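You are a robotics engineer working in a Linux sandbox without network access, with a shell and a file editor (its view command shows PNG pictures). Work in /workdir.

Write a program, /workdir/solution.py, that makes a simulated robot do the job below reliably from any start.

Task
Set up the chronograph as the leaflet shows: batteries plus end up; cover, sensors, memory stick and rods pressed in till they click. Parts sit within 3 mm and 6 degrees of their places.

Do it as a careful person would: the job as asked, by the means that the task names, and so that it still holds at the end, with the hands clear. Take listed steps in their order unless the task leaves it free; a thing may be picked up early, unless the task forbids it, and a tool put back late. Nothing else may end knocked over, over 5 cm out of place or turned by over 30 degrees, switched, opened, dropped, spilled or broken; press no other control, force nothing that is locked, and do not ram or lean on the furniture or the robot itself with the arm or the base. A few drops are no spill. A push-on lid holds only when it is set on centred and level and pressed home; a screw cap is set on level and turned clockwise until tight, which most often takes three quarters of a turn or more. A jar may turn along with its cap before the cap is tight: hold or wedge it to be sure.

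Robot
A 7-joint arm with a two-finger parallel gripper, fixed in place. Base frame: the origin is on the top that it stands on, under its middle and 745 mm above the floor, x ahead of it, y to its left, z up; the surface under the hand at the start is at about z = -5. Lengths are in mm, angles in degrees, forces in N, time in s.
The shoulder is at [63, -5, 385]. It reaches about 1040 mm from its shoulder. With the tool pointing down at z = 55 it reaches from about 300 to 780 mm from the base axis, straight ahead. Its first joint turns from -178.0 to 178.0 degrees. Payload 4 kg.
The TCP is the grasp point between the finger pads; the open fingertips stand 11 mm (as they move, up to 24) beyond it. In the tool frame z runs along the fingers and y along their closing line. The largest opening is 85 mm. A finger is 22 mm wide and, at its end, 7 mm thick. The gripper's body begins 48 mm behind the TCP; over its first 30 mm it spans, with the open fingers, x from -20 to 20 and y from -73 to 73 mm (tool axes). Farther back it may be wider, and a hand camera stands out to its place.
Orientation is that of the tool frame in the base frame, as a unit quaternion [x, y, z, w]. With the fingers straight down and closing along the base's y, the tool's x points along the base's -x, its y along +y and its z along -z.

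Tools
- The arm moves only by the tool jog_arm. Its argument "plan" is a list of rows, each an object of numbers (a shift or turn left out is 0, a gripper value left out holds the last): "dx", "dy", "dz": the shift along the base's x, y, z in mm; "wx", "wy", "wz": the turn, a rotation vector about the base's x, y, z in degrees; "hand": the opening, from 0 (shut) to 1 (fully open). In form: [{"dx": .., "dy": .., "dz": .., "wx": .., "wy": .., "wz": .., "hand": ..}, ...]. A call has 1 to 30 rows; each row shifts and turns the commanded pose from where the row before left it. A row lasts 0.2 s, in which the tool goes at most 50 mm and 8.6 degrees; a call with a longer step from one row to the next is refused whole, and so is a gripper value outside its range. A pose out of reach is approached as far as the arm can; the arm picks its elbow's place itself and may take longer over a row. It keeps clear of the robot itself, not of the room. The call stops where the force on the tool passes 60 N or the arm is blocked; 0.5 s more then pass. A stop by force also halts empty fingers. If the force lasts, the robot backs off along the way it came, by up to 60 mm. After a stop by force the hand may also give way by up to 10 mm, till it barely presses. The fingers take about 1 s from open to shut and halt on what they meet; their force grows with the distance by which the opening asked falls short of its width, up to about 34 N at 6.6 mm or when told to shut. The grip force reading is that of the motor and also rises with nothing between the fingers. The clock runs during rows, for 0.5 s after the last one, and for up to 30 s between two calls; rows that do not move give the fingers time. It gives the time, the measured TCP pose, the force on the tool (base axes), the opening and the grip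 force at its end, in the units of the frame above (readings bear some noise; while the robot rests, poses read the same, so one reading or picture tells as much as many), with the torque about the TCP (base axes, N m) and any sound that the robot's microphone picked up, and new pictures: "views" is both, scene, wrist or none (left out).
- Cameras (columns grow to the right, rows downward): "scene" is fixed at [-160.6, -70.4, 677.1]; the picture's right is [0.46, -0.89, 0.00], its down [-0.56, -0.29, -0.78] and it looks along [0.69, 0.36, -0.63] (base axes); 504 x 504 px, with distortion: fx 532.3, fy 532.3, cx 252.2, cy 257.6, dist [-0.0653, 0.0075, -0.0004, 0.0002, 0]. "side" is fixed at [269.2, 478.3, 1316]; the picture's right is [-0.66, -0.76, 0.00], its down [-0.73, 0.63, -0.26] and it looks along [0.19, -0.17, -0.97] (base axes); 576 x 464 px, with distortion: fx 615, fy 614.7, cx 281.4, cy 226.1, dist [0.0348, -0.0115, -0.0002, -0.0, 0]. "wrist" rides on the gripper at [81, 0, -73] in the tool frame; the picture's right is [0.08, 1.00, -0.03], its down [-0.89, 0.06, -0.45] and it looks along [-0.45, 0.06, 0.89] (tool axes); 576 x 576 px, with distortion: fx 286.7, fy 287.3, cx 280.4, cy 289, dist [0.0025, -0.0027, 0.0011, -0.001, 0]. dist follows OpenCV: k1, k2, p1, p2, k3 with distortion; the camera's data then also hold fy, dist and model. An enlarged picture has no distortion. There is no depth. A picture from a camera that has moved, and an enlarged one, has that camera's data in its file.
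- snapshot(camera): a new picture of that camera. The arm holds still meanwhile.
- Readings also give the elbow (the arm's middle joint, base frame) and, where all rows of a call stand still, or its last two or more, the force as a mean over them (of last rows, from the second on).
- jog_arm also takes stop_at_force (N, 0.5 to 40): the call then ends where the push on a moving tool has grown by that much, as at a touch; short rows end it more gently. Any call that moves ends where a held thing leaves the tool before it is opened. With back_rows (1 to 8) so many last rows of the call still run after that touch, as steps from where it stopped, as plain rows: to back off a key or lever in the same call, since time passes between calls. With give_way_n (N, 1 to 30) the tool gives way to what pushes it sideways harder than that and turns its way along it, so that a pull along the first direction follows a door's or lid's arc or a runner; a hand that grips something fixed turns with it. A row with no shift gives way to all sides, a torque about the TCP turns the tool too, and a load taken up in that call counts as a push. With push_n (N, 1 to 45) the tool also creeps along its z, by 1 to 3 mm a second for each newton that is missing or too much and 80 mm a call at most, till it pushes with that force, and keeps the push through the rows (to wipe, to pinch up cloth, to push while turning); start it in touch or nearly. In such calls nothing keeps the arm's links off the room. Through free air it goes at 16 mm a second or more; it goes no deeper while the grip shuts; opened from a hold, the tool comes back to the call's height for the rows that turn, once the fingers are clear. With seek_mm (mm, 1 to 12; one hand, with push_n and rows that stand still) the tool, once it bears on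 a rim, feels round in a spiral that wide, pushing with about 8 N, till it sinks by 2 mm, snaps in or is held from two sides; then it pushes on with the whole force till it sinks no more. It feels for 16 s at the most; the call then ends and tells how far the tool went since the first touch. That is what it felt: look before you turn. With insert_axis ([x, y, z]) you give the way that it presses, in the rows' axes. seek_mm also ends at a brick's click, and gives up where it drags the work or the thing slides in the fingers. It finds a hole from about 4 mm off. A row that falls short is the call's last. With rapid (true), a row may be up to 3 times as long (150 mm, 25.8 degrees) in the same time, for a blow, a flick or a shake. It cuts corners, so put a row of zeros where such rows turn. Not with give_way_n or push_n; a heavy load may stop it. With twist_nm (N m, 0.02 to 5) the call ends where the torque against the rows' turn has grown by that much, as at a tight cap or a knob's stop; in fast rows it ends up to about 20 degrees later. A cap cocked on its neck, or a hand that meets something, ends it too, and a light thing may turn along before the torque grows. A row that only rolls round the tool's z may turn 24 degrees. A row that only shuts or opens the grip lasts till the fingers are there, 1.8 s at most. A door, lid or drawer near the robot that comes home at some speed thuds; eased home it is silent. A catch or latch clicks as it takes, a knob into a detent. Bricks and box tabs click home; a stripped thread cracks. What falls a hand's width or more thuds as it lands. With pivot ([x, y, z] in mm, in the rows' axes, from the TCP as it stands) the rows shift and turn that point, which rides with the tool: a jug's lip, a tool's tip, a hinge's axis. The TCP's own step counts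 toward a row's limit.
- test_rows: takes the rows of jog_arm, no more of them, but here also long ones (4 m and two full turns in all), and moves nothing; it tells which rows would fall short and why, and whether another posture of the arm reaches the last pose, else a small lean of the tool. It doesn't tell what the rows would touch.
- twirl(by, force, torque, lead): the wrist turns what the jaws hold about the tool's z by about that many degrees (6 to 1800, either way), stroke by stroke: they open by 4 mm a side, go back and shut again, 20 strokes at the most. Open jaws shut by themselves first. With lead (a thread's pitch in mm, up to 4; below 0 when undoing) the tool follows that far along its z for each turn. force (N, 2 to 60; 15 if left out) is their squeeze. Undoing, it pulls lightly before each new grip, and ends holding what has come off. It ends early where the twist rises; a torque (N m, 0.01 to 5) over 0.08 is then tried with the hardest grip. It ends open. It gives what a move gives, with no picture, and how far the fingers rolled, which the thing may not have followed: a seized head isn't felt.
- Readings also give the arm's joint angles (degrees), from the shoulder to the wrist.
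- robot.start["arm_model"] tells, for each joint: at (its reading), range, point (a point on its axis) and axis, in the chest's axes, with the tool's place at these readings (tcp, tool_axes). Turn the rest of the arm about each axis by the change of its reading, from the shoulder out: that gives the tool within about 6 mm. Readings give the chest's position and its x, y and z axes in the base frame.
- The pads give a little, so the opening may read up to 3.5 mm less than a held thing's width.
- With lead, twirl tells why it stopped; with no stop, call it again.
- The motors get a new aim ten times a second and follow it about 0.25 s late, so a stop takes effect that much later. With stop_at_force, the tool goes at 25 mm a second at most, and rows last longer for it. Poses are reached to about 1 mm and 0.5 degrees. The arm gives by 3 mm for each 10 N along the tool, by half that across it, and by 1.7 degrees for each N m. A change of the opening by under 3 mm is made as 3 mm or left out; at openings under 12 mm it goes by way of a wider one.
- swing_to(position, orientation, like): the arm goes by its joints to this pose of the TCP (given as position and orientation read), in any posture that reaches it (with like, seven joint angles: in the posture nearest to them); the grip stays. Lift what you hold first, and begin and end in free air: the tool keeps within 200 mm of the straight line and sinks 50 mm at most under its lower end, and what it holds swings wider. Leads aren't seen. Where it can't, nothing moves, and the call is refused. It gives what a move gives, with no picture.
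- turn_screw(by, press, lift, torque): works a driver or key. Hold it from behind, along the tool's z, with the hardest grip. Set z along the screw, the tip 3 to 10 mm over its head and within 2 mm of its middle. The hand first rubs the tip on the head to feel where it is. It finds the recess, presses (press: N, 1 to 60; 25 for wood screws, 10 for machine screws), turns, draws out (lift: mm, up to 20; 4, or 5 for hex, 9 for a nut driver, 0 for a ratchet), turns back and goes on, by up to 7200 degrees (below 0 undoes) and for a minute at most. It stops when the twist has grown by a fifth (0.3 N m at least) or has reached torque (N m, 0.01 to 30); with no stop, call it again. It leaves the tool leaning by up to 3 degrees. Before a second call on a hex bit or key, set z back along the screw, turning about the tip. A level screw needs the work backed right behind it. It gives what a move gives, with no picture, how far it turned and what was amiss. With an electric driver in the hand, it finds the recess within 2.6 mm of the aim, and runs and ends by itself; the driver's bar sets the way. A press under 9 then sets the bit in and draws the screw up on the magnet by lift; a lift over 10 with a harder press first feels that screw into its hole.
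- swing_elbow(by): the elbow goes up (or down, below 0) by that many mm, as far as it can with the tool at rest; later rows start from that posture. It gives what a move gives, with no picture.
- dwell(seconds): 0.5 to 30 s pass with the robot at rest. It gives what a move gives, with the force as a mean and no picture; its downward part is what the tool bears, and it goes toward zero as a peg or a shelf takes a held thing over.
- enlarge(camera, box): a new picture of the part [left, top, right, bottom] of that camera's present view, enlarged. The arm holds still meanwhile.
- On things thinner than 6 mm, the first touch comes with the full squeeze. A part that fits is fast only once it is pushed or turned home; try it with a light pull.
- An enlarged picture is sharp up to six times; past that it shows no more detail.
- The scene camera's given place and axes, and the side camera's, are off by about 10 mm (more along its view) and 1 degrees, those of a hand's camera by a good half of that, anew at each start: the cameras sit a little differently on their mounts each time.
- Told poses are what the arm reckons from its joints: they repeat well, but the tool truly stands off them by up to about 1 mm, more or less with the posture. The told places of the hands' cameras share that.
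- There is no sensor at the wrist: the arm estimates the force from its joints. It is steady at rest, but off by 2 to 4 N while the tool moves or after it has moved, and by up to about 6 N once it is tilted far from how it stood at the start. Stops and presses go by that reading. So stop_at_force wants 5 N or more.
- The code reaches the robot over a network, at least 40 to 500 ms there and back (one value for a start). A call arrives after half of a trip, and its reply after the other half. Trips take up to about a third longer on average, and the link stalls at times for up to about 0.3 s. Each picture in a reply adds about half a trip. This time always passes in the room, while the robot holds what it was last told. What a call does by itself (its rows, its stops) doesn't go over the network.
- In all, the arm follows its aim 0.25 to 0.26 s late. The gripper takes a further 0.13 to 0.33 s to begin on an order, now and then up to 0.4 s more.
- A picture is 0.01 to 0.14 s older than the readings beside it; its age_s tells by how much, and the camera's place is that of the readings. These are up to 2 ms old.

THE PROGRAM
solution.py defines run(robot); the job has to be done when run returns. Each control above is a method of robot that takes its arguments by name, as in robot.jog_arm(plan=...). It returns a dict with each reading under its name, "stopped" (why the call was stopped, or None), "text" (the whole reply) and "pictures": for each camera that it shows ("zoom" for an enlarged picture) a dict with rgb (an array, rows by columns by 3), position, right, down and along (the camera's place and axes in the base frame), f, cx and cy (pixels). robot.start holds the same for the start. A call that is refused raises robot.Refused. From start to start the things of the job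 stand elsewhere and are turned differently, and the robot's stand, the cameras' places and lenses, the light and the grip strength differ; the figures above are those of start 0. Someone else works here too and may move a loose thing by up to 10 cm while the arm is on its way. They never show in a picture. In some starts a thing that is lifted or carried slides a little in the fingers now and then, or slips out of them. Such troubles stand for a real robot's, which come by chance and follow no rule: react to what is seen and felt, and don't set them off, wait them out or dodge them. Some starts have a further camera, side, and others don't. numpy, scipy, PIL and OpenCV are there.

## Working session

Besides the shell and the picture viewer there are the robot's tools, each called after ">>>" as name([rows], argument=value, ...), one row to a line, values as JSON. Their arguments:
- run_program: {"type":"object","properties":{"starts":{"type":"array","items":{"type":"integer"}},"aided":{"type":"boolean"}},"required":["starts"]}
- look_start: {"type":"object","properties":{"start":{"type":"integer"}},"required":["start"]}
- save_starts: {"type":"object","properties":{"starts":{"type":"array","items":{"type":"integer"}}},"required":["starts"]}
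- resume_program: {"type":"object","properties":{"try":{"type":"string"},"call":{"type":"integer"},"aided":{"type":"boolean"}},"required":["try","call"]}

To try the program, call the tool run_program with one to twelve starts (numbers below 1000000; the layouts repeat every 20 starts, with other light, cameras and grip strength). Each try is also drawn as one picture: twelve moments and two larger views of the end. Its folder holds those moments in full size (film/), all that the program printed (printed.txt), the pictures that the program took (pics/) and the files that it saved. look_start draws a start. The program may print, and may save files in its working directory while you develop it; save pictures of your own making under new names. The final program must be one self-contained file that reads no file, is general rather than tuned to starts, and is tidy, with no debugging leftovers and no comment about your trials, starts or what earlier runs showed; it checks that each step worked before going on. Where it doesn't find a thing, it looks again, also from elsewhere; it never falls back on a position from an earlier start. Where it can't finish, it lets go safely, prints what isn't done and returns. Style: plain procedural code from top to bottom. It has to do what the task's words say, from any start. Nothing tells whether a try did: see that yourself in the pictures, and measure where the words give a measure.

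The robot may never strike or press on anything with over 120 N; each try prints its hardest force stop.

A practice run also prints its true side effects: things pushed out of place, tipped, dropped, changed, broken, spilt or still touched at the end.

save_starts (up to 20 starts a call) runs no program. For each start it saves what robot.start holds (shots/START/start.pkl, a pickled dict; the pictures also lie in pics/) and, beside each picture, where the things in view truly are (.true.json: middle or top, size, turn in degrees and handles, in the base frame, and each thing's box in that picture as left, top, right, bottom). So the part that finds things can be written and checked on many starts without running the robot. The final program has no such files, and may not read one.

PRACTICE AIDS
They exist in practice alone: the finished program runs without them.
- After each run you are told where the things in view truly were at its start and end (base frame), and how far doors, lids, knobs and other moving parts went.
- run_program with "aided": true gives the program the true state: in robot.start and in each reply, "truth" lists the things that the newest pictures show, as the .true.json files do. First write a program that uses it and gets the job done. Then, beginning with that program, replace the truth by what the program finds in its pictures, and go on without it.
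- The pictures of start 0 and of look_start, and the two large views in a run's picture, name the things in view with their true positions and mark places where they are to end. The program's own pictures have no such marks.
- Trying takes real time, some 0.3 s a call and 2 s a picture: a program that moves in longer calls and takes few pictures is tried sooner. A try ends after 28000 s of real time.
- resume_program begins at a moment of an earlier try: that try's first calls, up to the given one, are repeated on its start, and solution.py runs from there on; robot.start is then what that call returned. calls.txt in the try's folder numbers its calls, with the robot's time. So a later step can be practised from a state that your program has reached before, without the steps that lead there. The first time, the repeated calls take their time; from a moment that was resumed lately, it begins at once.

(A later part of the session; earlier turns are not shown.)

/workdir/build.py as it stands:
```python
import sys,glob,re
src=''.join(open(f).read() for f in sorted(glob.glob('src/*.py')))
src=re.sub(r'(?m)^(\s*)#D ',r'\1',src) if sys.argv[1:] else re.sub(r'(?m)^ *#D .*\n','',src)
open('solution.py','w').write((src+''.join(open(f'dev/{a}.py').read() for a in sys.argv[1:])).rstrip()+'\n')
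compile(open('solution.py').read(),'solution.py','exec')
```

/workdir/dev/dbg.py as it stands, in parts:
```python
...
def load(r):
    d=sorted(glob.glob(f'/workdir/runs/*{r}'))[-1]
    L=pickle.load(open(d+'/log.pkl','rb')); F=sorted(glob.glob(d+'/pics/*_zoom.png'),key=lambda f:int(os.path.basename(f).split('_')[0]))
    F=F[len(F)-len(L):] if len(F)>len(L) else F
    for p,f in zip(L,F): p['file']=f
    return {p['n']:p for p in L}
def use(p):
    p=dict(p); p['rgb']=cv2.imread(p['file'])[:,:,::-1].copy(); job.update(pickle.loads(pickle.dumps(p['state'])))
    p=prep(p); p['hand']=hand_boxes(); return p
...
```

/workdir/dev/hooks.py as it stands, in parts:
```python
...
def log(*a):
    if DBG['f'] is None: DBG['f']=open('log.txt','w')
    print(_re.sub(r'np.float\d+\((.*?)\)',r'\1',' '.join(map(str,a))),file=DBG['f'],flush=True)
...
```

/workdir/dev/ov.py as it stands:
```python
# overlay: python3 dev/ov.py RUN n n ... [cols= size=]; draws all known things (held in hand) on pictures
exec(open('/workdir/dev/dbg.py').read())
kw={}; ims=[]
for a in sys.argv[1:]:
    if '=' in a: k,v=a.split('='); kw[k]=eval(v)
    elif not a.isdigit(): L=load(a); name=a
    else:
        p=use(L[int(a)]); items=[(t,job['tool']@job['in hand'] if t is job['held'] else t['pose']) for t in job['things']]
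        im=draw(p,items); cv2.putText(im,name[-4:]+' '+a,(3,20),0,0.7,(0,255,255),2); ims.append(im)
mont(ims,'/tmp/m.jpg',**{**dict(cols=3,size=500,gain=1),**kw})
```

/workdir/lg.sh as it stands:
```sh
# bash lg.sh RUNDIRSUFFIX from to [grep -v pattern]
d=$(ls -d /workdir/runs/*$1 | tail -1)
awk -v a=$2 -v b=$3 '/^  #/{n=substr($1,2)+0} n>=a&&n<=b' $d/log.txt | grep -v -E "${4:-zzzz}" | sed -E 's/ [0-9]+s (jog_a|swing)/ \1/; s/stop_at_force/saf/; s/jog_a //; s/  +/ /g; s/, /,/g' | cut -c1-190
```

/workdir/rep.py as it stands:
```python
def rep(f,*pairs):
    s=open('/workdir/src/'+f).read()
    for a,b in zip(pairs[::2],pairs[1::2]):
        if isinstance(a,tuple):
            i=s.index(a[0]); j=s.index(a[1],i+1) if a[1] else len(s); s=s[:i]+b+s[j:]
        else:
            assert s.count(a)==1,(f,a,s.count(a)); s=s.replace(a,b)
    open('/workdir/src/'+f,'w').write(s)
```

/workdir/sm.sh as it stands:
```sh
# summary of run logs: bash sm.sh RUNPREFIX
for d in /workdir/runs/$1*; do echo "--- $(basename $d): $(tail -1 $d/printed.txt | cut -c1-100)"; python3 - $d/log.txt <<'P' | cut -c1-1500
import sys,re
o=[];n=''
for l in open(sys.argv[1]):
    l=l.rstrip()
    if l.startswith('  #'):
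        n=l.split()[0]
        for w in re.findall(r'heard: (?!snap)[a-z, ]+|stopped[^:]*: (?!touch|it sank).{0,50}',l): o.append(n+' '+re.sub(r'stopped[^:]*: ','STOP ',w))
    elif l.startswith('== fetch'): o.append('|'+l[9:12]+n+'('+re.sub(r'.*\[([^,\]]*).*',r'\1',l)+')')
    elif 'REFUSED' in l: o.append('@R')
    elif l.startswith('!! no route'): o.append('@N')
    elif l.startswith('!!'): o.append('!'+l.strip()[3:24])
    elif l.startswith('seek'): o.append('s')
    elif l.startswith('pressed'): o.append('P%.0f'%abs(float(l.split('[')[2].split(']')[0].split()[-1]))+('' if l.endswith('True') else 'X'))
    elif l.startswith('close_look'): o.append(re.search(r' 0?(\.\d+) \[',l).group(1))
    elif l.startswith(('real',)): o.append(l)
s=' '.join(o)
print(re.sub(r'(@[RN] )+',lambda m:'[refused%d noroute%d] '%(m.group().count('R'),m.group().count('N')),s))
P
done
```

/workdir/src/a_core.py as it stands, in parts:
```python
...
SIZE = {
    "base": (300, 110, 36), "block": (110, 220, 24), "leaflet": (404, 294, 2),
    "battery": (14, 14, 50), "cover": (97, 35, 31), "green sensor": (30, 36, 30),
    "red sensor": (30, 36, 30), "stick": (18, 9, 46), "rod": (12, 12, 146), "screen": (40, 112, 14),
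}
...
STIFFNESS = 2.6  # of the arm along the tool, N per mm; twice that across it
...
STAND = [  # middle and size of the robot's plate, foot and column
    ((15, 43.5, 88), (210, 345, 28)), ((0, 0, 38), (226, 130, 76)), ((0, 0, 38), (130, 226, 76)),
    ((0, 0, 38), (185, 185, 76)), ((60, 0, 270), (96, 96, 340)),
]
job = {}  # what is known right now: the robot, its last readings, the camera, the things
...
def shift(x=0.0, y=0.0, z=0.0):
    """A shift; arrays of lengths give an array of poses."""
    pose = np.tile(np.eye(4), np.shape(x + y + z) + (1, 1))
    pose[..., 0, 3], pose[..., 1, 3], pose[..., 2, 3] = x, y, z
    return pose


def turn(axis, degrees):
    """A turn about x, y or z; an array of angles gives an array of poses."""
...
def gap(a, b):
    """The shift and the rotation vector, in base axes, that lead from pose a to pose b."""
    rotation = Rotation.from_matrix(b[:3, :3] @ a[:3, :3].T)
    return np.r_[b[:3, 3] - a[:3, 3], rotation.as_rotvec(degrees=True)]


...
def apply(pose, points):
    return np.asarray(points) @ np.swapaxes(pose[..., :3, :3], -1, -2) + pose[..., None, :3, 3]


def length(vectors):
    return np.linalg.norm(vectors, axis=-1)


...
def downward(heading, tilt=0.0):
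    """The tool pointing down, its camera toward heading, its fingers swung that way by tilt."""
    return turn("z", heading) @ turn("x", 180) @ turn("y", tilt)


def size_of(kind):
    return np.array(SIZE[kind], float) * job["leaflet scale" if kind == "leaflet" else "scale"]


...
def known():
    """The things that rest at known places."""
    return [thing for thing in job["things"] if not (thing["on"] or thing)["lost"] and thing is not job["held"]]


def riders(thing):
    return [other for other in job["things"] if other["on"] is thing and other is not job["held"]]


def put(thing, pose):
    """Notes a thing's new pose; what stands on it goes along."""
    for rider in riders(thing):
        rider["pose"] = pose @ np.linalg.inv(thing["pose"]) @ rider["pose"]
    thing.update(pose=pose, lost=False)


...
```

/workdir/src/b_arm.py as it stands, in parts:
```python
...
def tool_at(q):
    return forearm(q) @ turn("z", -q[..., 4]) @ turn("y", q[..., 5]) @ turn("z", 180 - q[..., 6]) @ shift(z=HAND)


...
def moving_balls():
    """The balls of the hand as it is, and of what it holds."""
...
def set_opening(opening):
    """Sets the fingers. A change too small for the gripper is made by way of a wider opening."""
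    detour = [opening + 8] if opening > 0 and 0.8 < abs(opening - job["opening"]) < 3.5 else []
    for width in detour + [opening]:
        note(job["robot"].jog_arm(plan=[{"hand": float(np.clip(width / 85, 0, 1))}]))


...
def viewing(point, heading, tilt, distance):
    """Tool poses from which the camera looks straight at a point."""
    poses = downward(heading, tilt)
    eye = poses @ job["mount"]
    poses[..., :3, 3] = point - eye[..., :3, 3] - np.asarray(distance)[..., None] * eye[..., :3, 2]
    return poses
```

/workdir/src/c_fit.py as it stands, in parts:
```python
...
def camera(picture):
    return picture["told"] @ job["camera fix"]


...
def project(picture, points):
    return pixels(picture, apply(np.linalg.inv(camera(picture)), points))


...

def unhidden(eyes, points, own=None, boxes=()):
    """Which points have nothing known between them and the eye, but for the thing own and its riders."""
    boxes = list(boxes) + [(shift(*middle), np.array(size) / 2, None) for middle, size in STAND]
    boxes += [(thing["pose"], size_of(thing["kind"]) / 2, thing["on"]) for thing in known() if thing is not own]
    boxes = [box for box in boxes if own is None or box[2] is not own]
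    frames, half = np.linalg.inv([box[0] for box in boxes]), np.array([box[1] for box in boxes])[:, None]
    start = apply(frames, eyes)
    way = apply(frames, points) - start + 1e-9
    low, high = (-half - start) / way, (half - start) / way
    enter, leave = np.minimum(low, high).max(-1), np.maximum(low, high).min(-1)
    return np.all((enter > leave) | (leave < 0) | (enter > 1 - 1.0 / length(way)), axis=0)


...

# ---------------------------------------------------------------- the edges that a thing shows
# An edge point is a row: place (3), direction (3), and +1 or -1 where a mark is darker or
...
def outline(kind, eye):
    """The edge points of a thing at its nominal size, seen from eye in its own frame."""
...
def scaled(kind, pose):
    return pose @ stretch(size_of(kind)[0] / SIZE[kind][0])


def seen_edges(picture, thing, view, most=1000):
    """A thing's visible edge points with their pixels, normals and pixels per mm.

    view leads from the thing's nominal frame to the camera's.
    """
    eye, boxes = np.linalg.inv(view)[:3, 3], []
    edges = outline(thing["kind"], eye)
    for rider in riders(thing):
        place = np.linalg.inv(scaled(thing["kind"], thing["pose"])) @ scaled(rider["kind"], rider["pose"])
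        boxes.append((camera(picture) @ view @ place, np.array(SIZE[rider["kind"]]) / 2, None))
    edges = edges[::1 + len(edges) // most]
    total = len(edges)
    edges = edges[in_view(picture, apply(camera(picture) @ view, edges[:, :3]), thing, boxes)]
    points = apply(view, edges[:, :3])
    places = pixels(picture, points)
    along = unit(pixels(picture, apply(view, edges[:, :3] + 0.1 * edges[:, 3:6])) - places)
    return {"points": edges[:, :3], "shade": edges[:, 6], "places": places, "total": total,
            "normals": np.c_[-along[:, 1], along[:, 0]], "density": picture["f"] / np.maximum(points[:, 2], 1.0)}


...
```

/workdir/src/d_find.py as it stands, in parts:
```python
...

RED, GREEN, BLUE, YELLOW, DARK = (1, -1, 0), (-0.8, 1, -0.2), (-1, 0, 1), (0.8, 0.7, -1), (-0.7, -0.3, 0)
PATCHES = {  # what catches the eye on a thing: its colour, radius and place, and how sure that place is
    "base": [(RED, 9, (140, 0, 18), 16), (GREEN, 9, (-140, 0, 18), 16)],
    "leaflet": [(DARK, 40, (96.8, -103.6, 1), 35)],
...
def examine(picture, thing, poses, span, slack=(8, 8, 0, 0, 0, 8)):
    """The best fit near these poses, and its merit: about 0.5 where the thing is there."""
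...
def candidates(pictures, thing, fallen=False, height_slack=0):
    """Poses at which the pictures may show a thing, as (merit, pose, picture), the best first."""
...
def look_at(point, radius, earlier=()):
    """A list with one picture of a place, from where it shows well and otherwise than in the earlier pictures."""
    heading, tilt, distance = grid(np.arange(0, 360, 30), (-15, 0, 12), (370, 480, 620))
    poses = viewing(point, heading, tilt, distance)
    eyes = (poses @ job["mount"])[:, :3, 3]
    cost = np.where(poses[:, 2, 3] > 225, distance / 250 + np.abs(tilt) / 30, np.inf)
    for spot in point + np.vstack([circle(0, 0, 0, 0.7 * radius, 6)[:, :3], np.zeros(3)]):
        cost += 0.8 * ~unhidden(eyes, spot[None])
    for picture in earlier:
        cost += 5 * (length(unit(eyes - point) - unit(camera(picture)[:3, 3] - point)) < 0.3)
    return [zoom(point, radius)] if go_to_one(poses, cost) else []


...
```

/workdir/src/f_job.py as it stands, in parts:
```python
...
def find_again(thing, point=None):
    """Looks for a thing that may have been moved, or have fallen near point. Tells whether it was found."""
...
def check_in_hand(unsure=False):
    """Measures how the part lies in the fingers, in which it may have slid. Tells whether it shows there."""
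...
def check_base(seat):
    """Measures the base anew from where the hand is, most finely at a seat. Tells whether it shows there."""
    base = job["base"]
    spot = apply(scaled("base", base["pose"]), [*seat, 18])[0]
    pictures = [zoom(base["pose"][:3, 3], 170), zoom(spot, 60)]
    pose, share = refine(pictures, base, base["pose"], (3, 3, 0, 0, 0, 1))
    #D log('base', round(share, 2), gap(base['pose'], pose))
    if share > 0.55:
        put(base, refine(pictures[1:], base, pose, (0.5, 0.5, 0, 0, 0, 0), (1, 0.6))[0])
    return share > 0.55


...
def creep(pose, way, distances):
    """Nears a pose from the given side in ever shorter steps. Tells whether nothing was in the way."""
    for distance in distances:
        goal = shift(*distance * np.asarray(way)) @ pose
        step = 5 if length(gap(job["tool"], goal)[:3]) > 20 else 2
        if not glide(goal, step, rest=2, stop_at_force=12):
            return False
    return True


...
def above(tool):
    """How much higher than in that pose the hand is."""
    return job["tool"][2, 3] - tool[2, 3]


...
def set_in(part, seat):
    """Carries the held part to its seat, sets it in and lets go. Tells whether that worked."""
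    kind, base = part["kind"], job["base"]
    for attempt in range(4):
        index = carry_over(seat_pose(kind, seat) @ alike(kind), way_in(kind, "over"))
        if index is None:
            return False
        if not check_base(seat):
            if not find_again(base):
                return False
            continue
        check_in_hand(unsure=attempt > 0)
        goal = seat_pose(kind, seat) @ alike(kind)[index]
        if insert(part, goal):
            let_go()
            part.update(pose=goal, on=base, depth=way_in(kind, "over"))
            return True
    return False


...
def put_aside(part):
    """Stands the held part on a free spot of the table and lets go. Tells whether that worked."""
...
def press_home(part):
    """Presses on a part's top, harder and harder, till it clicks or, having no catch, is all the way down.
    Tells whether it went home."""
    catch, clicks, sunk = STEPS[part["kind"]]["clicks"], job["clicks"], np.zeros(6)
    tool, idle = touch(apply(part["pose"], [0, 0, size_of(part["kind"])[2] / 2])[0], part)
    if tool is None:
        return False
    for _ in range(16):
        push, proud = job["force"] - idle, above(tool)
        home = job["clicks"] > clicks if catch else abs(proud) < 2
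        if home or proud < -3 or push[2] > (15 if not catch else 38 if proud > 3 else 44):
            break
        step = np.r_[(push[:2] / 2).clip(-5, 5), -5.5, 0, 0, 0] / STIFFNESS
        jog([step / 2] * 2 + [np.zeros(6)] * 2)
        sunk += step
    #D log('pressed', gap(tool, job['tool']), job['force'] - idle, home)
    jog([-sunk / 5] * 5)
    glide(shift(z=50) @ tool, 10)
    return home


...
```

```bash
cd /workdir && for d in runs/017* runs/019*; do echo $d $(grep -E '^base ' $d/log.txt | awk '{print $2}' | tr '\n' ' '); done; echo; grep -h -A4 'find_again base' runs/019*/log.txt | cut -c1-200 | head -60; bash lg.sh 019_start26 450 475 | head -60
```

```text
runs/017_start21 0.98 0.97 0.94 0.94 0.96 0.97 0.95 0.94 0.88 0.85 0.85 0.85 0.84
runs/017_start23 0.99 0.97 0.98 0.89 0.98 0.93 0.88 0.89 0.88 0.89 0.84 0.82 0.85
runs/017_start24 0.99 0.98 0.99 0.97 0.98 0.89 0.95 0.91 0.89 0.89 0.91 0.87 0.78
runs/017_start25 0.99 0.96 0.97 0.96 0.92 0.95 0.91 0.89 0.88 0.9 0.88 0.81 0.78
runs/019_start26 0.79 0.7 0.84 0.89 0.92 0.91 0.86 0.74 0.76 0.68 0.78 0.69 0.5 0.6
runs/019_start27 0.02 0.97 0.95 0.96 0.93 0.96 0.96 0.93 0.92 0.82 0.84 0.83 0.9 0.8
runs/019_start28 0.97 0.92 0.96 0.96 0.99 0.96 0.87 0.86 0.85 0.88 0.84 0.81 0.85
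runs/019_start29 0.94 0.98 0.95 0.98 0.95 0.94 0.9 0.91 0.88 0.9 0.77 0.89 0.86
runs/019_start30 0.84 0.91 0.89 0.89 0.86 0.86 0.78 0.83 0.77 0.8 0.78 0.83 0.78
runs/019_start31 0.99 0.98 0.95 0.96 0.97 0.96 0.97 0.81 0.95 0.88 0.78 0.85 0.77

!! find_again base
  #458 989s swing -> [90.2, 307.3, 281.6] F [2.2, -3.8, 0.6] w 42.8 q [ 58  12 -31 121   8  49  56]
  #459 pic look_at/find_again
   merit 0.0 [-0.56  0.08  0.    0.    0.    0.28]
  #460 997s swing -> [206.3, 281.2, 281.5] F [1.9, -3.2, 0.4] w 42.8 q [ 51  12 -13 120   3  49 -66]
--
!! find_again base
  #84 218s swing -> [236.0, 304.6, 267.2] F [0.7, -2.0, 0.6] w 14.0 q [ 57  17  -3 116   1  48 119]
  #85 pic look_at/find_again
   merit 0.02 [-15.61  13.21   0.     0.     0.     0.15]
  #86 225s swing -> [408.8, 312.0, 267.1] F [0.5, 0.8, 0.1] w 14.0 q [ 42  29   0  94   0  56 -11]
 #450 saf=35 d=[0.0,0.0,8.0] -> [357.9,145.0,30.7] F [2.4,-4.1,-1.7] w 42.8
 #451 d=[-0.1,0.0,40.0] -> [358.6,145.2,70.4] F [2.9,-3.1,-1.3] w 42.8
 #452 pic check_in_hand/mount
 first 0.96 [ 0.02 0.36 -0. -0.01 -0.25 -0.02 -0.28 -0.01]
in_hand screen 0.96 [ 0.02 0.36 -0.28 -0.01 -0.25 -0.02] 0.7
 #453 swing -> [357.7,144.9,159.9] F [0.5,-2.3,0.7] w 42.8 q [ 26 28 0 127 0 25 -33]
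 #454 swing -> [267.2,262.8,278.5] F [2.2,-2.8,-0.1] w 42.8 q [ 50 13 -1 118 0 49 31]
 #455 swing -> [265.8,261.7,237.7] F [2.5,-2.2,-0.2] w 42.8 q [ 50 18 -1 122 0 40 30]
 #456 pic check_base/set_in
 #457 pic check_base/set_in
base 0.5 [-0.51 0.08 0. 0. 0. -0.06]
!! find_again base
 #458 swing -> [90.2,307.3,281.6] F [2.2,-3.8,0.6] w 42.8 q [ 58 12 -31 121 8 49 56]
 #459 pic look_at/find_again
 merit 0.0 [-0.56 0.08 0. 0. 0. 0.28]
 #460 swing -> [206.3,281.2,281.5] F [1.9,-3.2,0.4] w 42.8 q [ 51 12 -13 120 3 49 -66]
 #461 pic look_at/find_again
 merit 0.16 [-0.39 0.08 -0. 0. 0. -0.03]
 #462 swing -> [206.3,281.2,281.6] F [2.0,-3.2,0.4] w 42.8 q [ 51 12 -13 120 3 49 -66]
 #463 pic look_at/<lambda>
candidates base 1 [(0.18,[145,279,18])]
 #464 swing -> [206.3,281.2,281.6] F [2.0,-3.2,0.3] w 42.8 q [ 51 12 -13 120 3 49 -66]
 #465 pic look_at/search
candidates base 1 [(0.16,[144,279,18])]
 #466 swing -> [206.3,281.2,281.6] F [2.0,-3.2,0.4] w 42.8 q [ 51 12 -13 120 3 49 -66]
 #467 pic look_at/look_round
 #468 pic look_round/<lambda>
 #469 pic look_round/<lambda>
 #470 pic look_round/<lambda>
 #471 pic look_round/<lambda>
 #472 swing -> [174.3,333.3,281.4] F [0.6,-1.9,-1.0] w 42.8 q [ 58 16 -16 114 6 51 -18]
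 #473 pic look_at/look_round
 #474 pic look_round/<lambda>
 #475 pic look_round/<lambda>
```

```bash
cd /workdir && python3 dev/ov.py 019_start26 456 457 459 461 cols=2 size=600
```

```text
(no output)
```

View /tmp/m.jpg

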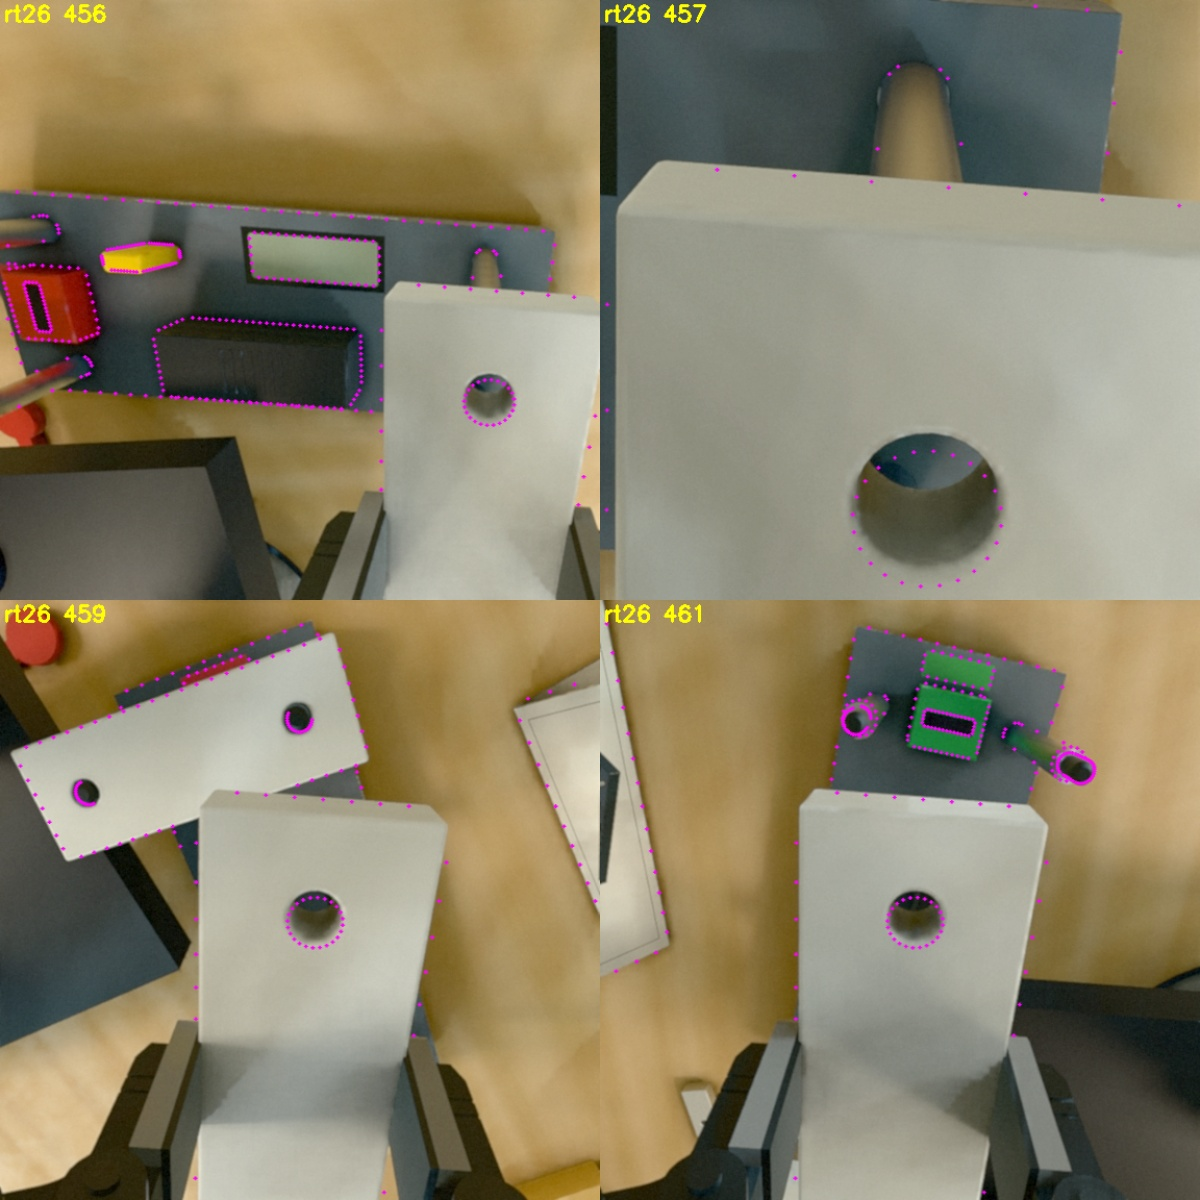

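```bash
cd /workdir && for s in 27 29 30; do echo == $s; awk '/^touch rod/{p=1} p{print} /^pressed/{if(p){p=0}}' runs/019_start$s/log.txt | sed -E 's/ [0-9]+s (jog_a|swing)/ \1/; s/stop_at_force/saf/; s/jog_a //; s/  +/ /g; s/, /,/g' | cut -c1-130 | grep -v 'saf=12' | head -48; done
```

```text
== 27
touch rod -12.0
 #344 saf=7 d=[-0.9,-0.1,-22.2] -> [210.6,166.6,183.3] F [0.9,-1.6,1.7] w 0.0 stopped in row 10: touch
touch [ 0.09 0.74 1.04 -0.09 -0.09 -0.05]
 #345 d=[-0.1,-0.2,-2.1] -> [210.2,166.3,183.0] F [1.3,-1.0,5.9] w 0.0
 #346 d=[-0.1,-0.1,-2.1] -> [210.1,166.3,182.8] F [1.3,-1.0,12.2] w 0.0
 #347 d=[-0.1,-0.1,-2.1] -> [210.4,166.9,182.4] F [1.4,-1.2,17.9] w 0.0
 #348 d=[-0.0,-0.1,-2.1] -> [211.3,167.6,182.4] F [1.7,-1.5,23.1] w 0.0
 #349 d=[0.0,-0.2,-2.1] -> [211.1,167.1,181.5] F [0.3,-2.1,27.9] w 0.0 heard: snap
pressed [ 0.59 1.24 -0.76 0.18 -0.49 -0.08] [-1.3 -1.4 26.7] True
touch rod 0.0
 #377 saf=7 d=[-0.0,-0.2,-21.6] -> [200.3,243.8,181.8] F [-0.9,-1.5,2.9] w 0.0 stopped in row 12: touch
touch [-0.19 0.84 0.89 -0.41 -0.01 0. ]
 #378 d=[-0.2,-0.2,-2.1] -> [200.8,243.4,181.6] F [-0.9,-1.8,7.7] w 0.0
 #379 d=[-0.2,-0.2,-2.1] -> [200.6,244.0,181.4] F [-1.2,-1.7,12.4] w 0.0
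 #380 d=[-0.3,-0.2,-2.1] -> [200.5,244.2,181.3] F [-1.9,-1.8,18.5] w 0.0
 #381 d=[-0.4,-0.2,-2.1] -> [200.7,244.3,181.2] F [-1.7,-2.1,23.0] w 0.0
 #382 d=[-0.4,-0.3,-2.1] -> [200.2,243.1,180.1] F [-1.6,-3.5,27.1] w 0.0 heard: snap
pressed [-0.29 0.14 -0.81 0.01 -0.41 -0.07] [-1.8 -2.8 26.4] True
touch rod 0.0
 #409 saf=7 d=[-0.2,-0.2,-21.9] -> [440.6,207.0,181.8] F [0.1,-0.7,2.1] w 0.0 stopped in row 13: touch
touch [ 0.86 0.08 0.89 -0.1 0.2 -0. ]
 #410 d=[0.2,0.1,-2.1] -> [441.1,207.2,181.7] F [0.3,-1.2,5.1] w 0.0
 #411 d=[0.2,0.0,-2.1] -> [441.7,207.4,181.5] F [0.4,-0.8,8.6] w 0.0
 #412 d=[0.2,0.1,-2.1] -> [442.4,208.1,181.5] F [0.5,-1.4,13.2] w 0.0
 #413 d=[0.2,0.0,-2.1] -> [443.7,208.9,181.3] F [0.6,-1.4,16.7] w 0.0
 #414 d=[0.2,0.0,-2.1] -> [443.7,209.1,181.3] F [0.8,-1.2,20.4] w 0.0
 #415 d=[0.3,0.0,-2.1] -> [444.0,209.2,181.2] F [-1.6,-2.1,27.1] w 0.0
 #416 d=[-0.2,-0.1,-2.1] -> [444.0,209.3,181.0] F [-2.2,-3.0,31.0] w 0.0
 #417 d=[-0.3,-0.3,-2.1] -> [444.0,209.3,181.0] F [-3.9,-3.0,35.3] w 0.0
 #418 d=[-0.6,-0.3,-2.1] -> [443.9,209.3,180.9] F [-3.8,-2.7,39.0] w 0.0
 #419 d=[-0.6,-0.3,-2.1] -> [443.8,209.3,180.9] F [-3.7,-2.6,42.6] w 0.0
 #420 d=[-0.6,-0.2,-2.1] -> [441.2,208.3,180.0] F [-7.9,-5.6,49.6] w 0.0 heard: snap
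pressed [ 1.46 1.38 -0.91 0.26 -0.51 -0. ] [-7.2 -4.2 49.4] True
touch rod 0.0
 #447 saf=7 d=[-0.5,0.5,-22.4] -> [428.1,282.0,181.9] F [0.2,-1.0,0.8] w 0.0 stopped in row 14: touch
touch [ 1.1 0.07 0.99 0.25 -0.03 -0. ]
 #448 d=[0.2,0.0,-2.1] -> [427.9,281.8,181.8] F [0.2,-1.5,3.9] w 0.0
 #449 d=[0.2,-0.1,-2.1] -> [428.7,282.3,181.6] F [0.1,-1.8,7.1] w 0.0
 #450 d=[0.2,-0.1,-2.1] -> [429.3,282.8,181.5] F [-0.1,-1.8,12.2] w 0.0
 #451 d=[0.2,-0.1,-2.1] -> [430.4,284.0,181.3] F [-0.8,-1.6,15.3] w 0.0
 #452 d=[0.1,-0.1,-2.1] -> [429.3,283.1,180.6] F [-2.0,-2.6,18.2] w 0.0 heard: snap
pressed [ 2.3 1.17 -0.31 0.73 -0.35 -0. ] [-0.9 -1.4 17.3] True
== 29
touch rod -12.0
 #309 saf=7 d=[-0.1,0.1,-22.1] -> [251.3,0.2,172.8] F [-0.1,2.7,4.4] w 0.0 stopped in row 11: touch
touch [0.26 0.23 1.21 0.16 0.06 0.15]
 #310 d=[0.1,0.2,-2.1] -> [251.7,0.2,172.4] F [-0.1,2.9,9.1] w 0.0
 #311 d=[0.1,0.2,-2.1] -> [251.6,0.3,172.3] F [0.4,2.8,15.2] w 0.0
 #312 d=[0.2,0.2,-2.1] -> [252.5,1.0,172.2] F [0.9,2.8,20.6] w 0.0
 #313 d=[0.2,0.2,-2.1] -> [253.2,0.8,172.1] F [0.8,2.7,27.1] w 0.0
 #314 d=[0.2,0.2,-2.1] -> [254.0,1.1,171.9] F [1.1,2.8,33.1] w 0.0
 #315 d=[0.3,0.2,-2.1] -> [252.0,0.9,170.9] F [-2.3,1.3,39.5] w 0.0 heard: snap
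pressed [ 0.96 0.93 -0.69 -0.18 -0.18 0.18] [-1.9 -0.5 36.8] True
touch rod 0.0
 #344 saf=7 d=[0.4,0.1,-22.0] -> [287.6,65.6,171.4] F [1.6,1.5,1.4] w 0.0 stopped in row 10: touch
touch [-0.53 0.92 1.16 0.22 0.35 0.14]
 #345 d=[0.0,-0.1,-2.1] -> [288.7,64.3,171.1] F [0.5,1.4,7.7] w 0.0
 #346 d=[-0.2,-0.2,-2.1] -> [288.5,65.2,171.0] F [0.4,1.9,14.5] w 0.0
 #347 d=[-0.2,-0.1,-2.1] -> [289.3,64.8,171.1] F [-0.1,2.4,20.8] w 0.0
 #348 d=[-0.3,0.0,-2.1] -> [289.8,65.1,170.9] F [0.7,2.7,25.7] w 0.0
 #349 d=[-0.2,0.1,-2.1] -> [287.6,65.5,169.9] F [-1.5,4.1,31.6] w 0.0 heard: snap
pressed [-0.53 0.82 -0.34 0.14 -0.31 0.24] [-3.1 1.9 30.1] True
touch rod 0.0
 #378 saf=7 d=[0.8,0.4,-21.9] -> [451.3,-100.4,171.2] F [-0.3,1.3,2.8] w 0.0 stopped in row 13: touch
touch [ 1.43 0.09 0.96 -0.13 -0.1 0.01]
 #379 d=[0.0,-0.5,-2.1] -> [451.1,-100.8,171.0] F [0.2,1.9,5.5] w 0.0
 #380 d=[0.1,-0.4,-2.1] -> [452.4,-101.7,170.7] F [0.0,2.1,9.6] w 0.0
 #381 d=[0.1,-0.3,-2.1] -> [453.0,-102.4,170.7] F [-0.6,2.9,13.7] w 0.0
 #382 d=[-0.0,-0.2,-2.1] -> [454.1,-103.2,170.7] F [-0.3,3.2,19.4] w 0.0
 #383 d=[0.0,-0.1,-2.1] -> [454.8,-103.7,170.6] F [0.0,2.8,23.4] w 0.0
 #384 d=[0.1,-0.2,-2.1] -> [455.0,-103.9,170.5] F [-1.2,3.6,28.0] w 0.0
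 #385 d=[-0.1,-0.0,-2.1] -> [455.0,-103.8,170.5] F [-2.4,4.0,32.6] w 0.0
 #386 d=[-0.4,0.0,-2.1] -> [455.0,-103.6,170.4] F [-2.3,3.6,36.4] w 0.0
 #387 d=[-0.3,-0.0,-2.1] -> [454.9,-103.8,170.3] F [-2.9,4.6,40.6] w 0.0
 #388 d=[-0.5,0.2,-2.1] -> [454.9,-103.8,170.3] F [-3.9,4.2,45.1] w 0.0
 #389 d=[-0.7,0.1,-2.1] -> [452.4,-101.6,169.7] F [-6.2,5.7,50.1] w 0.0 heard: snap
pressed [ 2.53 -1.11 -0.54 -0.21 -0.9 0.13] [-5.7 1.9 47.8] True
touch rod 0.0
 #416 saf=7 d=[-0.0,-0.1,-22.3] -> [484.2,-35.5,171.5] F [1.3,2.3,1.4] w 0.0 stopped in row 13: touch
touch [ 0.65 0.14 1.26 0.03 -0.81 0. ]
 #417 d=[0.1,0.1,-2.1] -> [484.3,-35.2,171.3] F [1.4,0.9,5.1] w 0.0
 #418 d=[0.1,-0.2,-2.1] -> [484.7,-35.7,171.3] F [1.0,0.6,8.6] w 0.0
 #419 d=[0.0,-0.2,-2.1] -> [486.3,-35.6,170.7] F [0.7,1.3,14.1] w 0.0
 #420 d=[-0.0,-0.1,-2.1] -> [487.0,-36.4,170.7] F [1.1,1.2,17.5] w 0.0
 #421 d=[0.1,-0.1,-2.1] -> [487.7,-36.6,170.8] F [0.7,1.1,22.1] w 0.0
 #422 d=[-0.0,-0.2,-2.1] -> [488.9,-37.1,170.5] F [0.9,1.4,25.9] w 0.0
 #423 d=[0.0,-0.1,-2.1] -> [489.4,-36.8,170.4] F [0.3,1.8,29.8] w 0.0
 #424 d=[-0.1,-0.0,-2.1] -> [489.7,-36.3,170.5] F [-0.8,2.2,34.1] w 0.0
 #425 d=[-0.3,0.1,-2.1] -> [489.7,-36.2,170.4] F [-1.4,2.8,38.2] w 0.0
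 #426 d=[-0.4,0.2,-2.1] -> [485.6,-36.0,169.6] F [-5.1,2.3,43.7] w 0.0 heard: snap
pressed [ 2.05 -0.36 -0.64 0.27 -0.72 0. ] [-5.9 0.4 42.3] True
== 30
touch rod 0.0
 #332 saf=7 d=[0.6,0.3,-22.2] -> [227.5,267.0,177.1] F [0.9,-0.7,2.0] w 0.0 stopped in row 11: touch
touch [-0.26 0.39 0.23 0. 0. 0. ]
 #333 d=[0.1,-0.3,-2.1] -> [228.2,266.3,177.0] F [1.9,-0.2,5.4] w 0.0
 #334 d=[0.2,-0.2,-2.1] -> [228.3,266.8,176.7] F [2.4,-0.9,10.4] w 0.0
 #335 d=[0.3,-0.4,-2.1] -> [227.7,266.4,175.9] F [-0.5,0.5,14.4] w 0.0 heard: snap
pressed [-0.06 -0.21 -0.97 0.26 0. 0.1 ] [-1.1 -0.5 15.4] True
touch rod 0.0
 #362 saf=7 d=[-0.5,0.1,-22.2] -> [450.1,167.1,177.2] F [0.0,-0.3,-0.7] w 0.0 stopped in row 13: touch
touch [1.17 0.67 0.33 0.34 0.07 0. ]
 #363 d=[-0.0,-0.1,-2.1] -> [450.2,166.1,177.1] F [0.7,-1.1,2.4] w 0.0
 #364 d=[0.1,-0.3,-2.1] -> [450.8,166.0,177.0] F [-0.3,-0.9,5.8] w 0.0
 #365 d=[-0.1,-0.2,-2.1] -> [450.8,166.2,176.9] F [-0.8,-1.0,9.9] w 0.0
 #366 d=[-0.2,-0.2,-2.1] -> [452.0,166.5,176.8] F [-1.6,-1.2,14.3] w 0.0
 #367 d=[-0.3,-0.3,-2.1] -> [452.7,166.5,176.7] F [-0.7,-0.7,19.8] w 0.0
 #368 d=[-0.2,-0.2,-2.1] -> [450.1,166.4,175.8] F [-4.1,0.1,23.8] w 0.0 heard: snap
pressed [ 1.17 -0.03 -1.07 0.52 -0.24 0.11] [-4.2 -0.2 25.4] True
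touch rod 0.0
 #395 saf=7 d=[-0.2,-0.5,-21.4] -> [457.6,243.4,177.3] F [0.0,2.4,0.0] w 0.0 stopped in row 15: touch
touch [ 0.9 1.03 0.43 -0.06 -0.25 0.02]
 #396 d=[-0.3,0.5,-2.1] -> [457.1,243.8,177.1] F [1.3,1.2,2.5] w 0.0
 #397 d=[-0.0,0.2,-2.1] -> [458.2,244.1,176.9] F [1.6,0.0,5.7] w 0.0
 #398 d=[0.0,0.0,-2.1] -> [458.5,244.7,176.8] F [1.3,0.9,9.2] w 0.0
 #399 d=[-0.0,0.2,-2.1] -> [456.7,243.3,175.7] F [-2.7,-2.9,14.8] w 0.0 heard: snap
pressed [ 0. 0.93 -1.17 -0.15 -0.38 -0.11] [-4.1 -2.9 13.4] True
```

```bash
cd /workdir; bash sm.sh 019 | cut -c1-700
```

```text
--- 019_start26: The chronograph is set up.
|bat#65(2.2) .43 P0 .48 |bat#99(3.6) .44 P1 .45 |bat#128(2.3) .47 P1 .49 |cov#156(6.0) .62 s P31 |gre#193(1.7) .56 P14 |red#226(2.8) .6 |sti#248(2.9) .53 s |rod#273(2.7) .35 P35 |rod#308(1.7) .28 P36 |rod#343(2.1) .29 P30 |rod#378(1.7) .3 P31 |scr#413(2.5) .63 P1 .42 |scr#441(1.7) .65 !find_again base #542 heard: thud stopped !dropped !find_again screen |scr#559(1.7) .63 P1 .45 real 1058 cpu 128
--- 019_start27: The chronograph is set up.
|bat#64(3.4) .3 !find_again battery |bat#69(3.3) .32 !find_again base P2 .49 |bat#109(1.9) .41 P1 .49 |bat#140(1.8) .42 P0 .53 |cov#168(1.8) .67 s P34 |gre#203(1.7) .57 P38 |red#239(3.3) .55 P33 |sti#275(3.1) .48 s P20 |rod#315(2.6) .42 P27 |rod#351(1.8) .4 P26 |rod#384(1.7) .34 P49 |rod#422(1.6) .34 P17 |scr#454(2.5) .63 P0 .44 |scr#484(1.8) .64 P1 .46 real 874 cpu 83
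--- 019_start28: The chronograph is set up.
|bat#87(1.7) .46 P1 .48 |bat#116(1.7) .37 P0 .45 |bat#144(1.8) .46 P1 .45 |cov#172(4.0) .71 P11 |gre#202(1.8) .51 P31 |red#236(2.2) .45 P32 |sti#274(2.9) .49 P13 |rod#312(2.2) .34 P27 |rod#346(1.7) .35 P17 |rod#379(1.7) .35 P24 |rod#413(1.6) .35 P17 |scr#446(3.3) .66 P1 .5 |scr#476(1.8) .64 P0 .47 real 819 cpu 81
--- 019_start29: The chronograph is set up.
|bat#60(4.8) .44 P0 .52 |bat#95(1.7) .41 P1 .47 |bat#123(1.9) .44 P1 .43 |cov#151(1.8) .43 s P25 |gre#185(3.7) .59 P12 |red#216(6.4) .54 [refused1 noroute0] P34 |sti#255(5.3) .45 |rod#280(3.4) .42 P37 |rod#317(2.6) .39 P30 |rod#351(1.7) .43 s P48 |rod#391(1.7) .39 P42 |scr#428(4.6) .63 P5 .61 |scr#458(1.8) .66 P0 .51 real 821 cpu 79
--- 019_start30: The chronograph is set up.
|bat#69(6.5) .38 P3 .5 |bat#101(1.7) .38 P3 .48 |bat#129(1.8) .51 P2 .47 |cov#160(2.0) .44 s P33 |gre#196(3.4) .52 P8 |red#226(1.7) .53 P1 |sti#255(7.2) .52 s |rod#281(2.5) .38 |rod#306(1.7) .33 P15 |rod#337(1.7) .3 P25 |rod#370(1.7) .29 P13 |scr#401(1.7) .66 P1 .54 |scr#431(1.7) .64 P0 .53 real 809 cpu 87
--- 019_start31: The chronograph is set up.
|bat#63(1.7) .46 P1 .5 |bat#94(1.8) .39 P0 .47 |bat#125(1.8) .53 P1 .49 |cov#157(15.6) .61 s |gre#180(1.7) .46 P36 |red#221(2.2) .53 P28 |sti#257(5.2) .56 |rod#282(2.6) .4 P17 |rod#314(1.7) .4 s P18 |rod#349(1.7) .4 P14 |rod#380(1.7) .46 P17 |scr#412(3.8) .63 P1 .57 |scr#443(1.8) .67 P1 .57 real 836 cpu 81
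```

```bash
cd /workdir && cat dev/exp5.py; ls runs/018_start24 runs/019_start28; head -5 runs/019_start28/calls.txt; grep -n -E '^== fetch|SEATED' -A1 runs/019_start28/log.txt | grep '#' | cut -c1-60 | head -30; tail -3 runs/019_start28/calls.txt; tail -3 runs/019_start28/log.txt
```

```text
def run(robot):
    begin(robot); glide(shift(z=120)@job['tool'],40)
    def go(q):
        q=np.array(q,float)
        try: swing(q,tool_at(q))
        except robot.Refused: return False
        return np.abs(job['joints']-q)[:3].max()<2.5
    s=90 if tool_at(np.array([60,20,0,90,90,90,0.]))[0,2]>0 else -90
    for q2,q4 in ((-25,100),(-12,100),(-4,100),(5,100),(10,100),(16,100),(22,100),(30,95),(38,90),(48,85),(60,75),(75,55)):
        lo,hi=55,125
        if not go([lo,q2,0,q4,s,80,0]): print(q2,'no start',job['joints']); continue
        for _ in range(5):
            m=(lo+hi)/2
            if go([m,q2,0,q4,s,80,0]): lo=m
            else: hi=m
        q=np.array([lo,q2,0,q4,s,80,0.]); print(q2,round(lo),upper_arm(q)[:3,3].round(),pole_gap(q).round())
runs/018_start24:
calls.txt
film
film.png
pics
printed.txt
solution.py

runs/019_start28:
calls.txt
film
film.png
log.pkl
log.txt
pics
printed.txt
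solution.py
1 1.4 s jog_arm
2 3.7 s swing_to
3 3.9 s enlarge
4 4.1 s enlarge
5 4.2 s enlarge
135-  #88 201s jog_a d=[0, 0, 0] -> [405.8, 237.8, 109.3] F 
179-  #117 256s jog_a d=[0, 0, 0] -> [301.4, 261.2, 134.3] F
222-  #145 309s jog_a d=[0, 0, 0] -> [331.9, 259.5, 135.0] F
265-  #173 361s jog_a d=[0, 0, 0] -> [361.7, 257.5, 134.6] F
309-  #203 415s jog_a d=[0, 0, 0] -> [331.2, 260.1, 139.8] F
357-  #237 473s jog_a d=[0, 0, 0] -> [212.7, 243.3, 126.4] F
409-  #275 540s jog_a d=[0, 0, 0] -> [448.2, 231.2, 126.2] F
462-  #313 604s jog_a d=[0, 0, 0] -> [384.6, 203.7, 143.0] F
510-  #347 665s jog_a d=[0, 0, 0] -> [211.3, 205.1, 233.4] F
557-  #380 723s jog_a d=[0, 0, 0] -> [215.3, 282.8, 232.2] F
605-  #414 782s jog_a d=[0, 0, 0] -> [445.2, 191.6, 233.2] F
652-  #447 838s jog_a d=[0, 0, 0] -> [450.4, 269.5, 233.7] F
697-  #477 891s jog_a d=[0, 0, 0] -> [213.0, 243.4, 230.5] F
742-  #508 944s swing -> [249.1, 244.5, 279.3] F [-1.3, -0.4
507 940.8 s enlarge
508 944.0 s swing_to
509 944.1 s enlarge
  #508 944s swing -> [249.1, 244.5, 279.3] F [-1.3, -0.4, 0.6] w 0.0 q [ 53  10   1 122   0  48  98]
  #509 pic look_at/run
real 819 cpu 81
```

```bash
cd /workdir && python3 - <<'E'
from rep import rep
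rep('c_fit.py',
('def unhidden(','# ---------------------------------------------------------------- the edges that'),
'''def sight_clear(eyes, points, boxes):
    """Which lines from the eyes to the points pass by all the boxes."""
    frames, half = np.linalg.inv([box[0] for box in boxes]), np.array([box[1] for box in boxes])[:, None]
    start = apply(frames, eyes)
    way = apply(frames, points) - start + 1e-9
    low, high = (-half - start) / way, (half - start) / way
    enter, leave = np.minimum(low, high).max(-1), np.maximum(low, high).min(-1)
    return np.all((enter > leave) | (leave < 0) | (enter > 1 - 1.0 / length(way)), axis=0)


def unhidden(eyes, points, own=None, boxes=()):
    """Which points have nothing known between them and the eye, but for the thing own and its riders."""
    boxes = list(boxes) + [(shift(*middle), np.array(size) / 2, None) for middle, size in STAND]
    boxes += [(thing["pose"], size_of(thing["kind"]) / 2, thing["on"]) for thing in known() if thing is not own]
    return sight_clear(eyes, points, [box for box in boxes if own is None or box[2] is not own])


def in_view(picture, points, own=None):
    places = project(picture, points)
    inside = np.all((places > 3) & (places < np.array(picture["rgb"].shape[1::-1]) - 4), axis=-1)
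    return inside & unhidden(camera(picture)[None, :3, 3], points, own, picture["hand"])


''',
('    eye, boxes = np.linalg.inv(view)[:3, 3], []','    points = apply(view, edges[:, :3])'),
'''    eye, inward = np.linalg.inv(view)[:3, 3], np.linalg.inv(scaled(thing["kind"], thing["pose"]))
    edges = outline(thing["kind"], eye)
    boxes = [(inward @ scaled(one["kind"], one["pose"]), np.array(SIZE[one["kind"]]) / 2) for one in riders(thing)]
    if boxes:
        edges = edges[sight_clear(eye[None], edges[:, :3], boxes)]
    edges = edges[::1 + len(edges) // most]
    total = len(edges)
    edges = edges[in_view(picture, apply(camera(picture) @ view, edges[:, :3]), thing)]
''')
rep('b_arm.py',
'''    """Tool poses from which the camera looks straight at a point."""
    poses = downward(heading, tilt)
    eye = poses @ job["mount"]
''','''    """Tool poses from which the camera looks at a point: straight, or past what the hand holds."""
    poses = downward(heading, tilt)
    eye = poses @ job["mount"] @ turn("x", 25 if job["held"] else 0)
''')
rep('d_find.py',
'''    eyes = (poses @ job["mount"])[:, :3, 3]
    cost = np.where(poses[:, 2, 3] > 225, distance / 250 + np.abs(tilt) / 30, np.inf)
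''','''    eyes, lowest = (poses @ job["mount"])[:, :3, 3], apply(poses, moving_balls()[:, :3])[..., 2].min(-1)
    cost = np.where(lowest > job["table"] + 215, distance / 250 + np.abs(tilt) / 30, np.inf)
''',
'''[(RED, 9, (140, 0, 18), 16), (GREEN, 9, (-140, 0, 18), 16)],''','''[(RED, 9, (140, 0, 18), 16), (GREEN, 9, (-140, 0, 18), 16), (LIGHT, 14, (-25, -32, 18), 24)],''',
'''RED, GREEN, BLUE, YELLOW, DARK = (1, -1, 0), (-0.8, 1, -0.2), (-1, 0, 1), (0.8, 0.7, -1), (-0.7, -0.3, 0)''',
'''RED, GREEN, BLUE, YELLOW = (1, -1, 0), (-0.8, 1, -0.2), (-1, 0, 1), (0.8, 0.7, -1)
DARK, LIGHT = (-0.7, -0.3, 0), (0.3, 0.7, 0)''')
rep('f_job.py',
'''    if share > 0.55:
        put(base''','''    if share > 0.4:
        put(base''','return share > 0.55','return share > 0.4',
'''        if not check_base(seat):
            if not find_again(base):
                return False
            continue
        check_in_hand(unsure=attempt > 0)
''','''        check_in_hand(unsure=attempt > 0)
        if not check_base(seat):
            if not find_again(base):
                return False
            continue
''',
'''        return False
    for _ in range(16):
        push, proud = job["force"] - idle, above(tool)
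''','''        return False
    touching = job["tool"]
    for _ in range(16):
        push, proud, drift = job["force"] - idle, above(tool), gap(touching, job["tool"])[:2]
''',
'''        step = np.r_[(push[:2] / 2).clip(-5, 5), -5.5, 0, 0, 0] / STIFFNESS
''','''        step = np.r_[(push[:2] / 3 - 2 * drift).clip(-5, 5), -5.5, 0, 0, 0] / STIFFNESS
''')
E
cat > dev/t_base.py <<'E'
# merits of the base in check_base pictures (true pose and wrong poses), candidates
exec(open('/workdir/dev/dbg.py').read())
for r in sys.argv[1:]:
    L=load(r); out=[]
    ns=[n for n,p in L.items() if p['tag'].startswith('check_base')][::2][-7::3]+[max(L)]
    for n in ns:
        p=use(L[n]); b=job['base']; P=b['pose'].copy()
        m,_=examine(p,b,[P],15)
        w=max(examine(p,b,[P@shift(dx,dy)@turn('z',a)],15)[0] for dx,dy,a in((30,0,0),(-30,0,0),(60,0,0),(0,0,180),(0,40,0)))
        b['lost']=True
        c=candidates([p],b)
        out.append('%d: %.2f wrong %.2f cand %s'%(n,m,w,[(round(float(x[0]),2),int(length(gap(x[1],P)))) for x in c]))
    print(r,' | '.join(out))
E
python3 dev/t_base.py 019_start26 019_start27 019_start30 017_start23
```

```text
019_start26 287: 0.38 wrong 0.23 cand [(0.38, 0), (0.13, 305), (0.11, 22)] | 391: 0.31 wrong 0.15 cand [(0.31, 0)] | 571: 0.27 wrong 0.17 cand [(0.28, 0), (0.17, 29), (0.14, 20), (0.1, 215)] | 589: 0.54 wrong 0.26 cand [(0.54, 0), (0.11, 85)]
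019_start27 291: 0.54 wrong 0.12 cand [(0.54, 0), (0.13, 292), (0.11, 230)] | 396: 0.45 wrong 0.17 cand [(0.45, 0), (0.15, 291), (0.12, 35)] | 499: 0.41 wrong 0.21 cand [(0.41, 0), (0.1, 90)] | 517: 0.31 wrong 0.13 cand [(0.31, 0), (0.12, 99)]
019_start30 270: 0.37 wrong 0.18 cand [(0.37, 0), (0.15, 289)] | 349: 0.39 wrong 0.16 cand [(0.4, 1), (0.14, 292)] | 446: 0.38 wrong 0.19 cand [(0.38, 0)] | 464: 0.33 wrong 0.17 cand [(0.32, 0)]
017_start23 289: 0.45 wrong 0.24 cand [(0.45, 0), (0.21, 218)] | 376: 0.54 wrong 0.54 cand [(0.54, 0), (0.21, 282)] | 492: 0.44 wrong 0.19 cand [(0.44, 0), (0.15, 25), (0.14, 195), (0.1, 250)] | 510: 0.39 wrong 0.19 cand [(0.39, 0), (0.11, 203), (0.11, 214)]
```

```bash
cd /workdir && cat > dev/drop.py <<'E'

# ======== development: let parts fall on the way to test recovery
_swing=swing; DROP={'rng':None}
def swing(q,pose):
    part=job['held']
    if DROP['rng'] is None: DROP['rng']=np.random.default_rng(int(job['lens']['rgb'].sum()))
    rng=DROP['rng']
    if part and 'fate' not in part:
        part['fate']=int(rng.integers(0,2)) if rng.random()<{'battery':.5,'rod':.5,'screen':.15,'cover':.6,'stick':.8}.get(part['kind'],.4) else -1
    if part and part['fate']>0 and length(gap(job['tool'],pose)[:2])<30: part['fate']-=1
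    elif part and part['fate']>=0:
        part['fate']=-1; m=job['joints']+(q-job['joints'])*rng.random()
        if not _swing(m,tool_at(m)): return False
        log('!! DROP',part['kind'],(job['tool']@job['in hand'])[:3,3])
        set_opening(job['opening']+4); set_opening(0)
        return False
    return _swing(q,pose)
_mount=mount
def mount(kind,seat):
    ok=_mount(kind,seat)
    if not ok:
        log('!! MOUNT FAILED',kind); print('failed',kind)
        if job['held'] and not put_aside(job['held']): return False
        for t in job['things']:
            if t['kind']==kind and t.get('fate') and t['on'] is not job['base']: job['things']=[o for o in job['things'] if o is not t]
    return True
E
python3 build.py hooks drop
```

```text
(no output)
```

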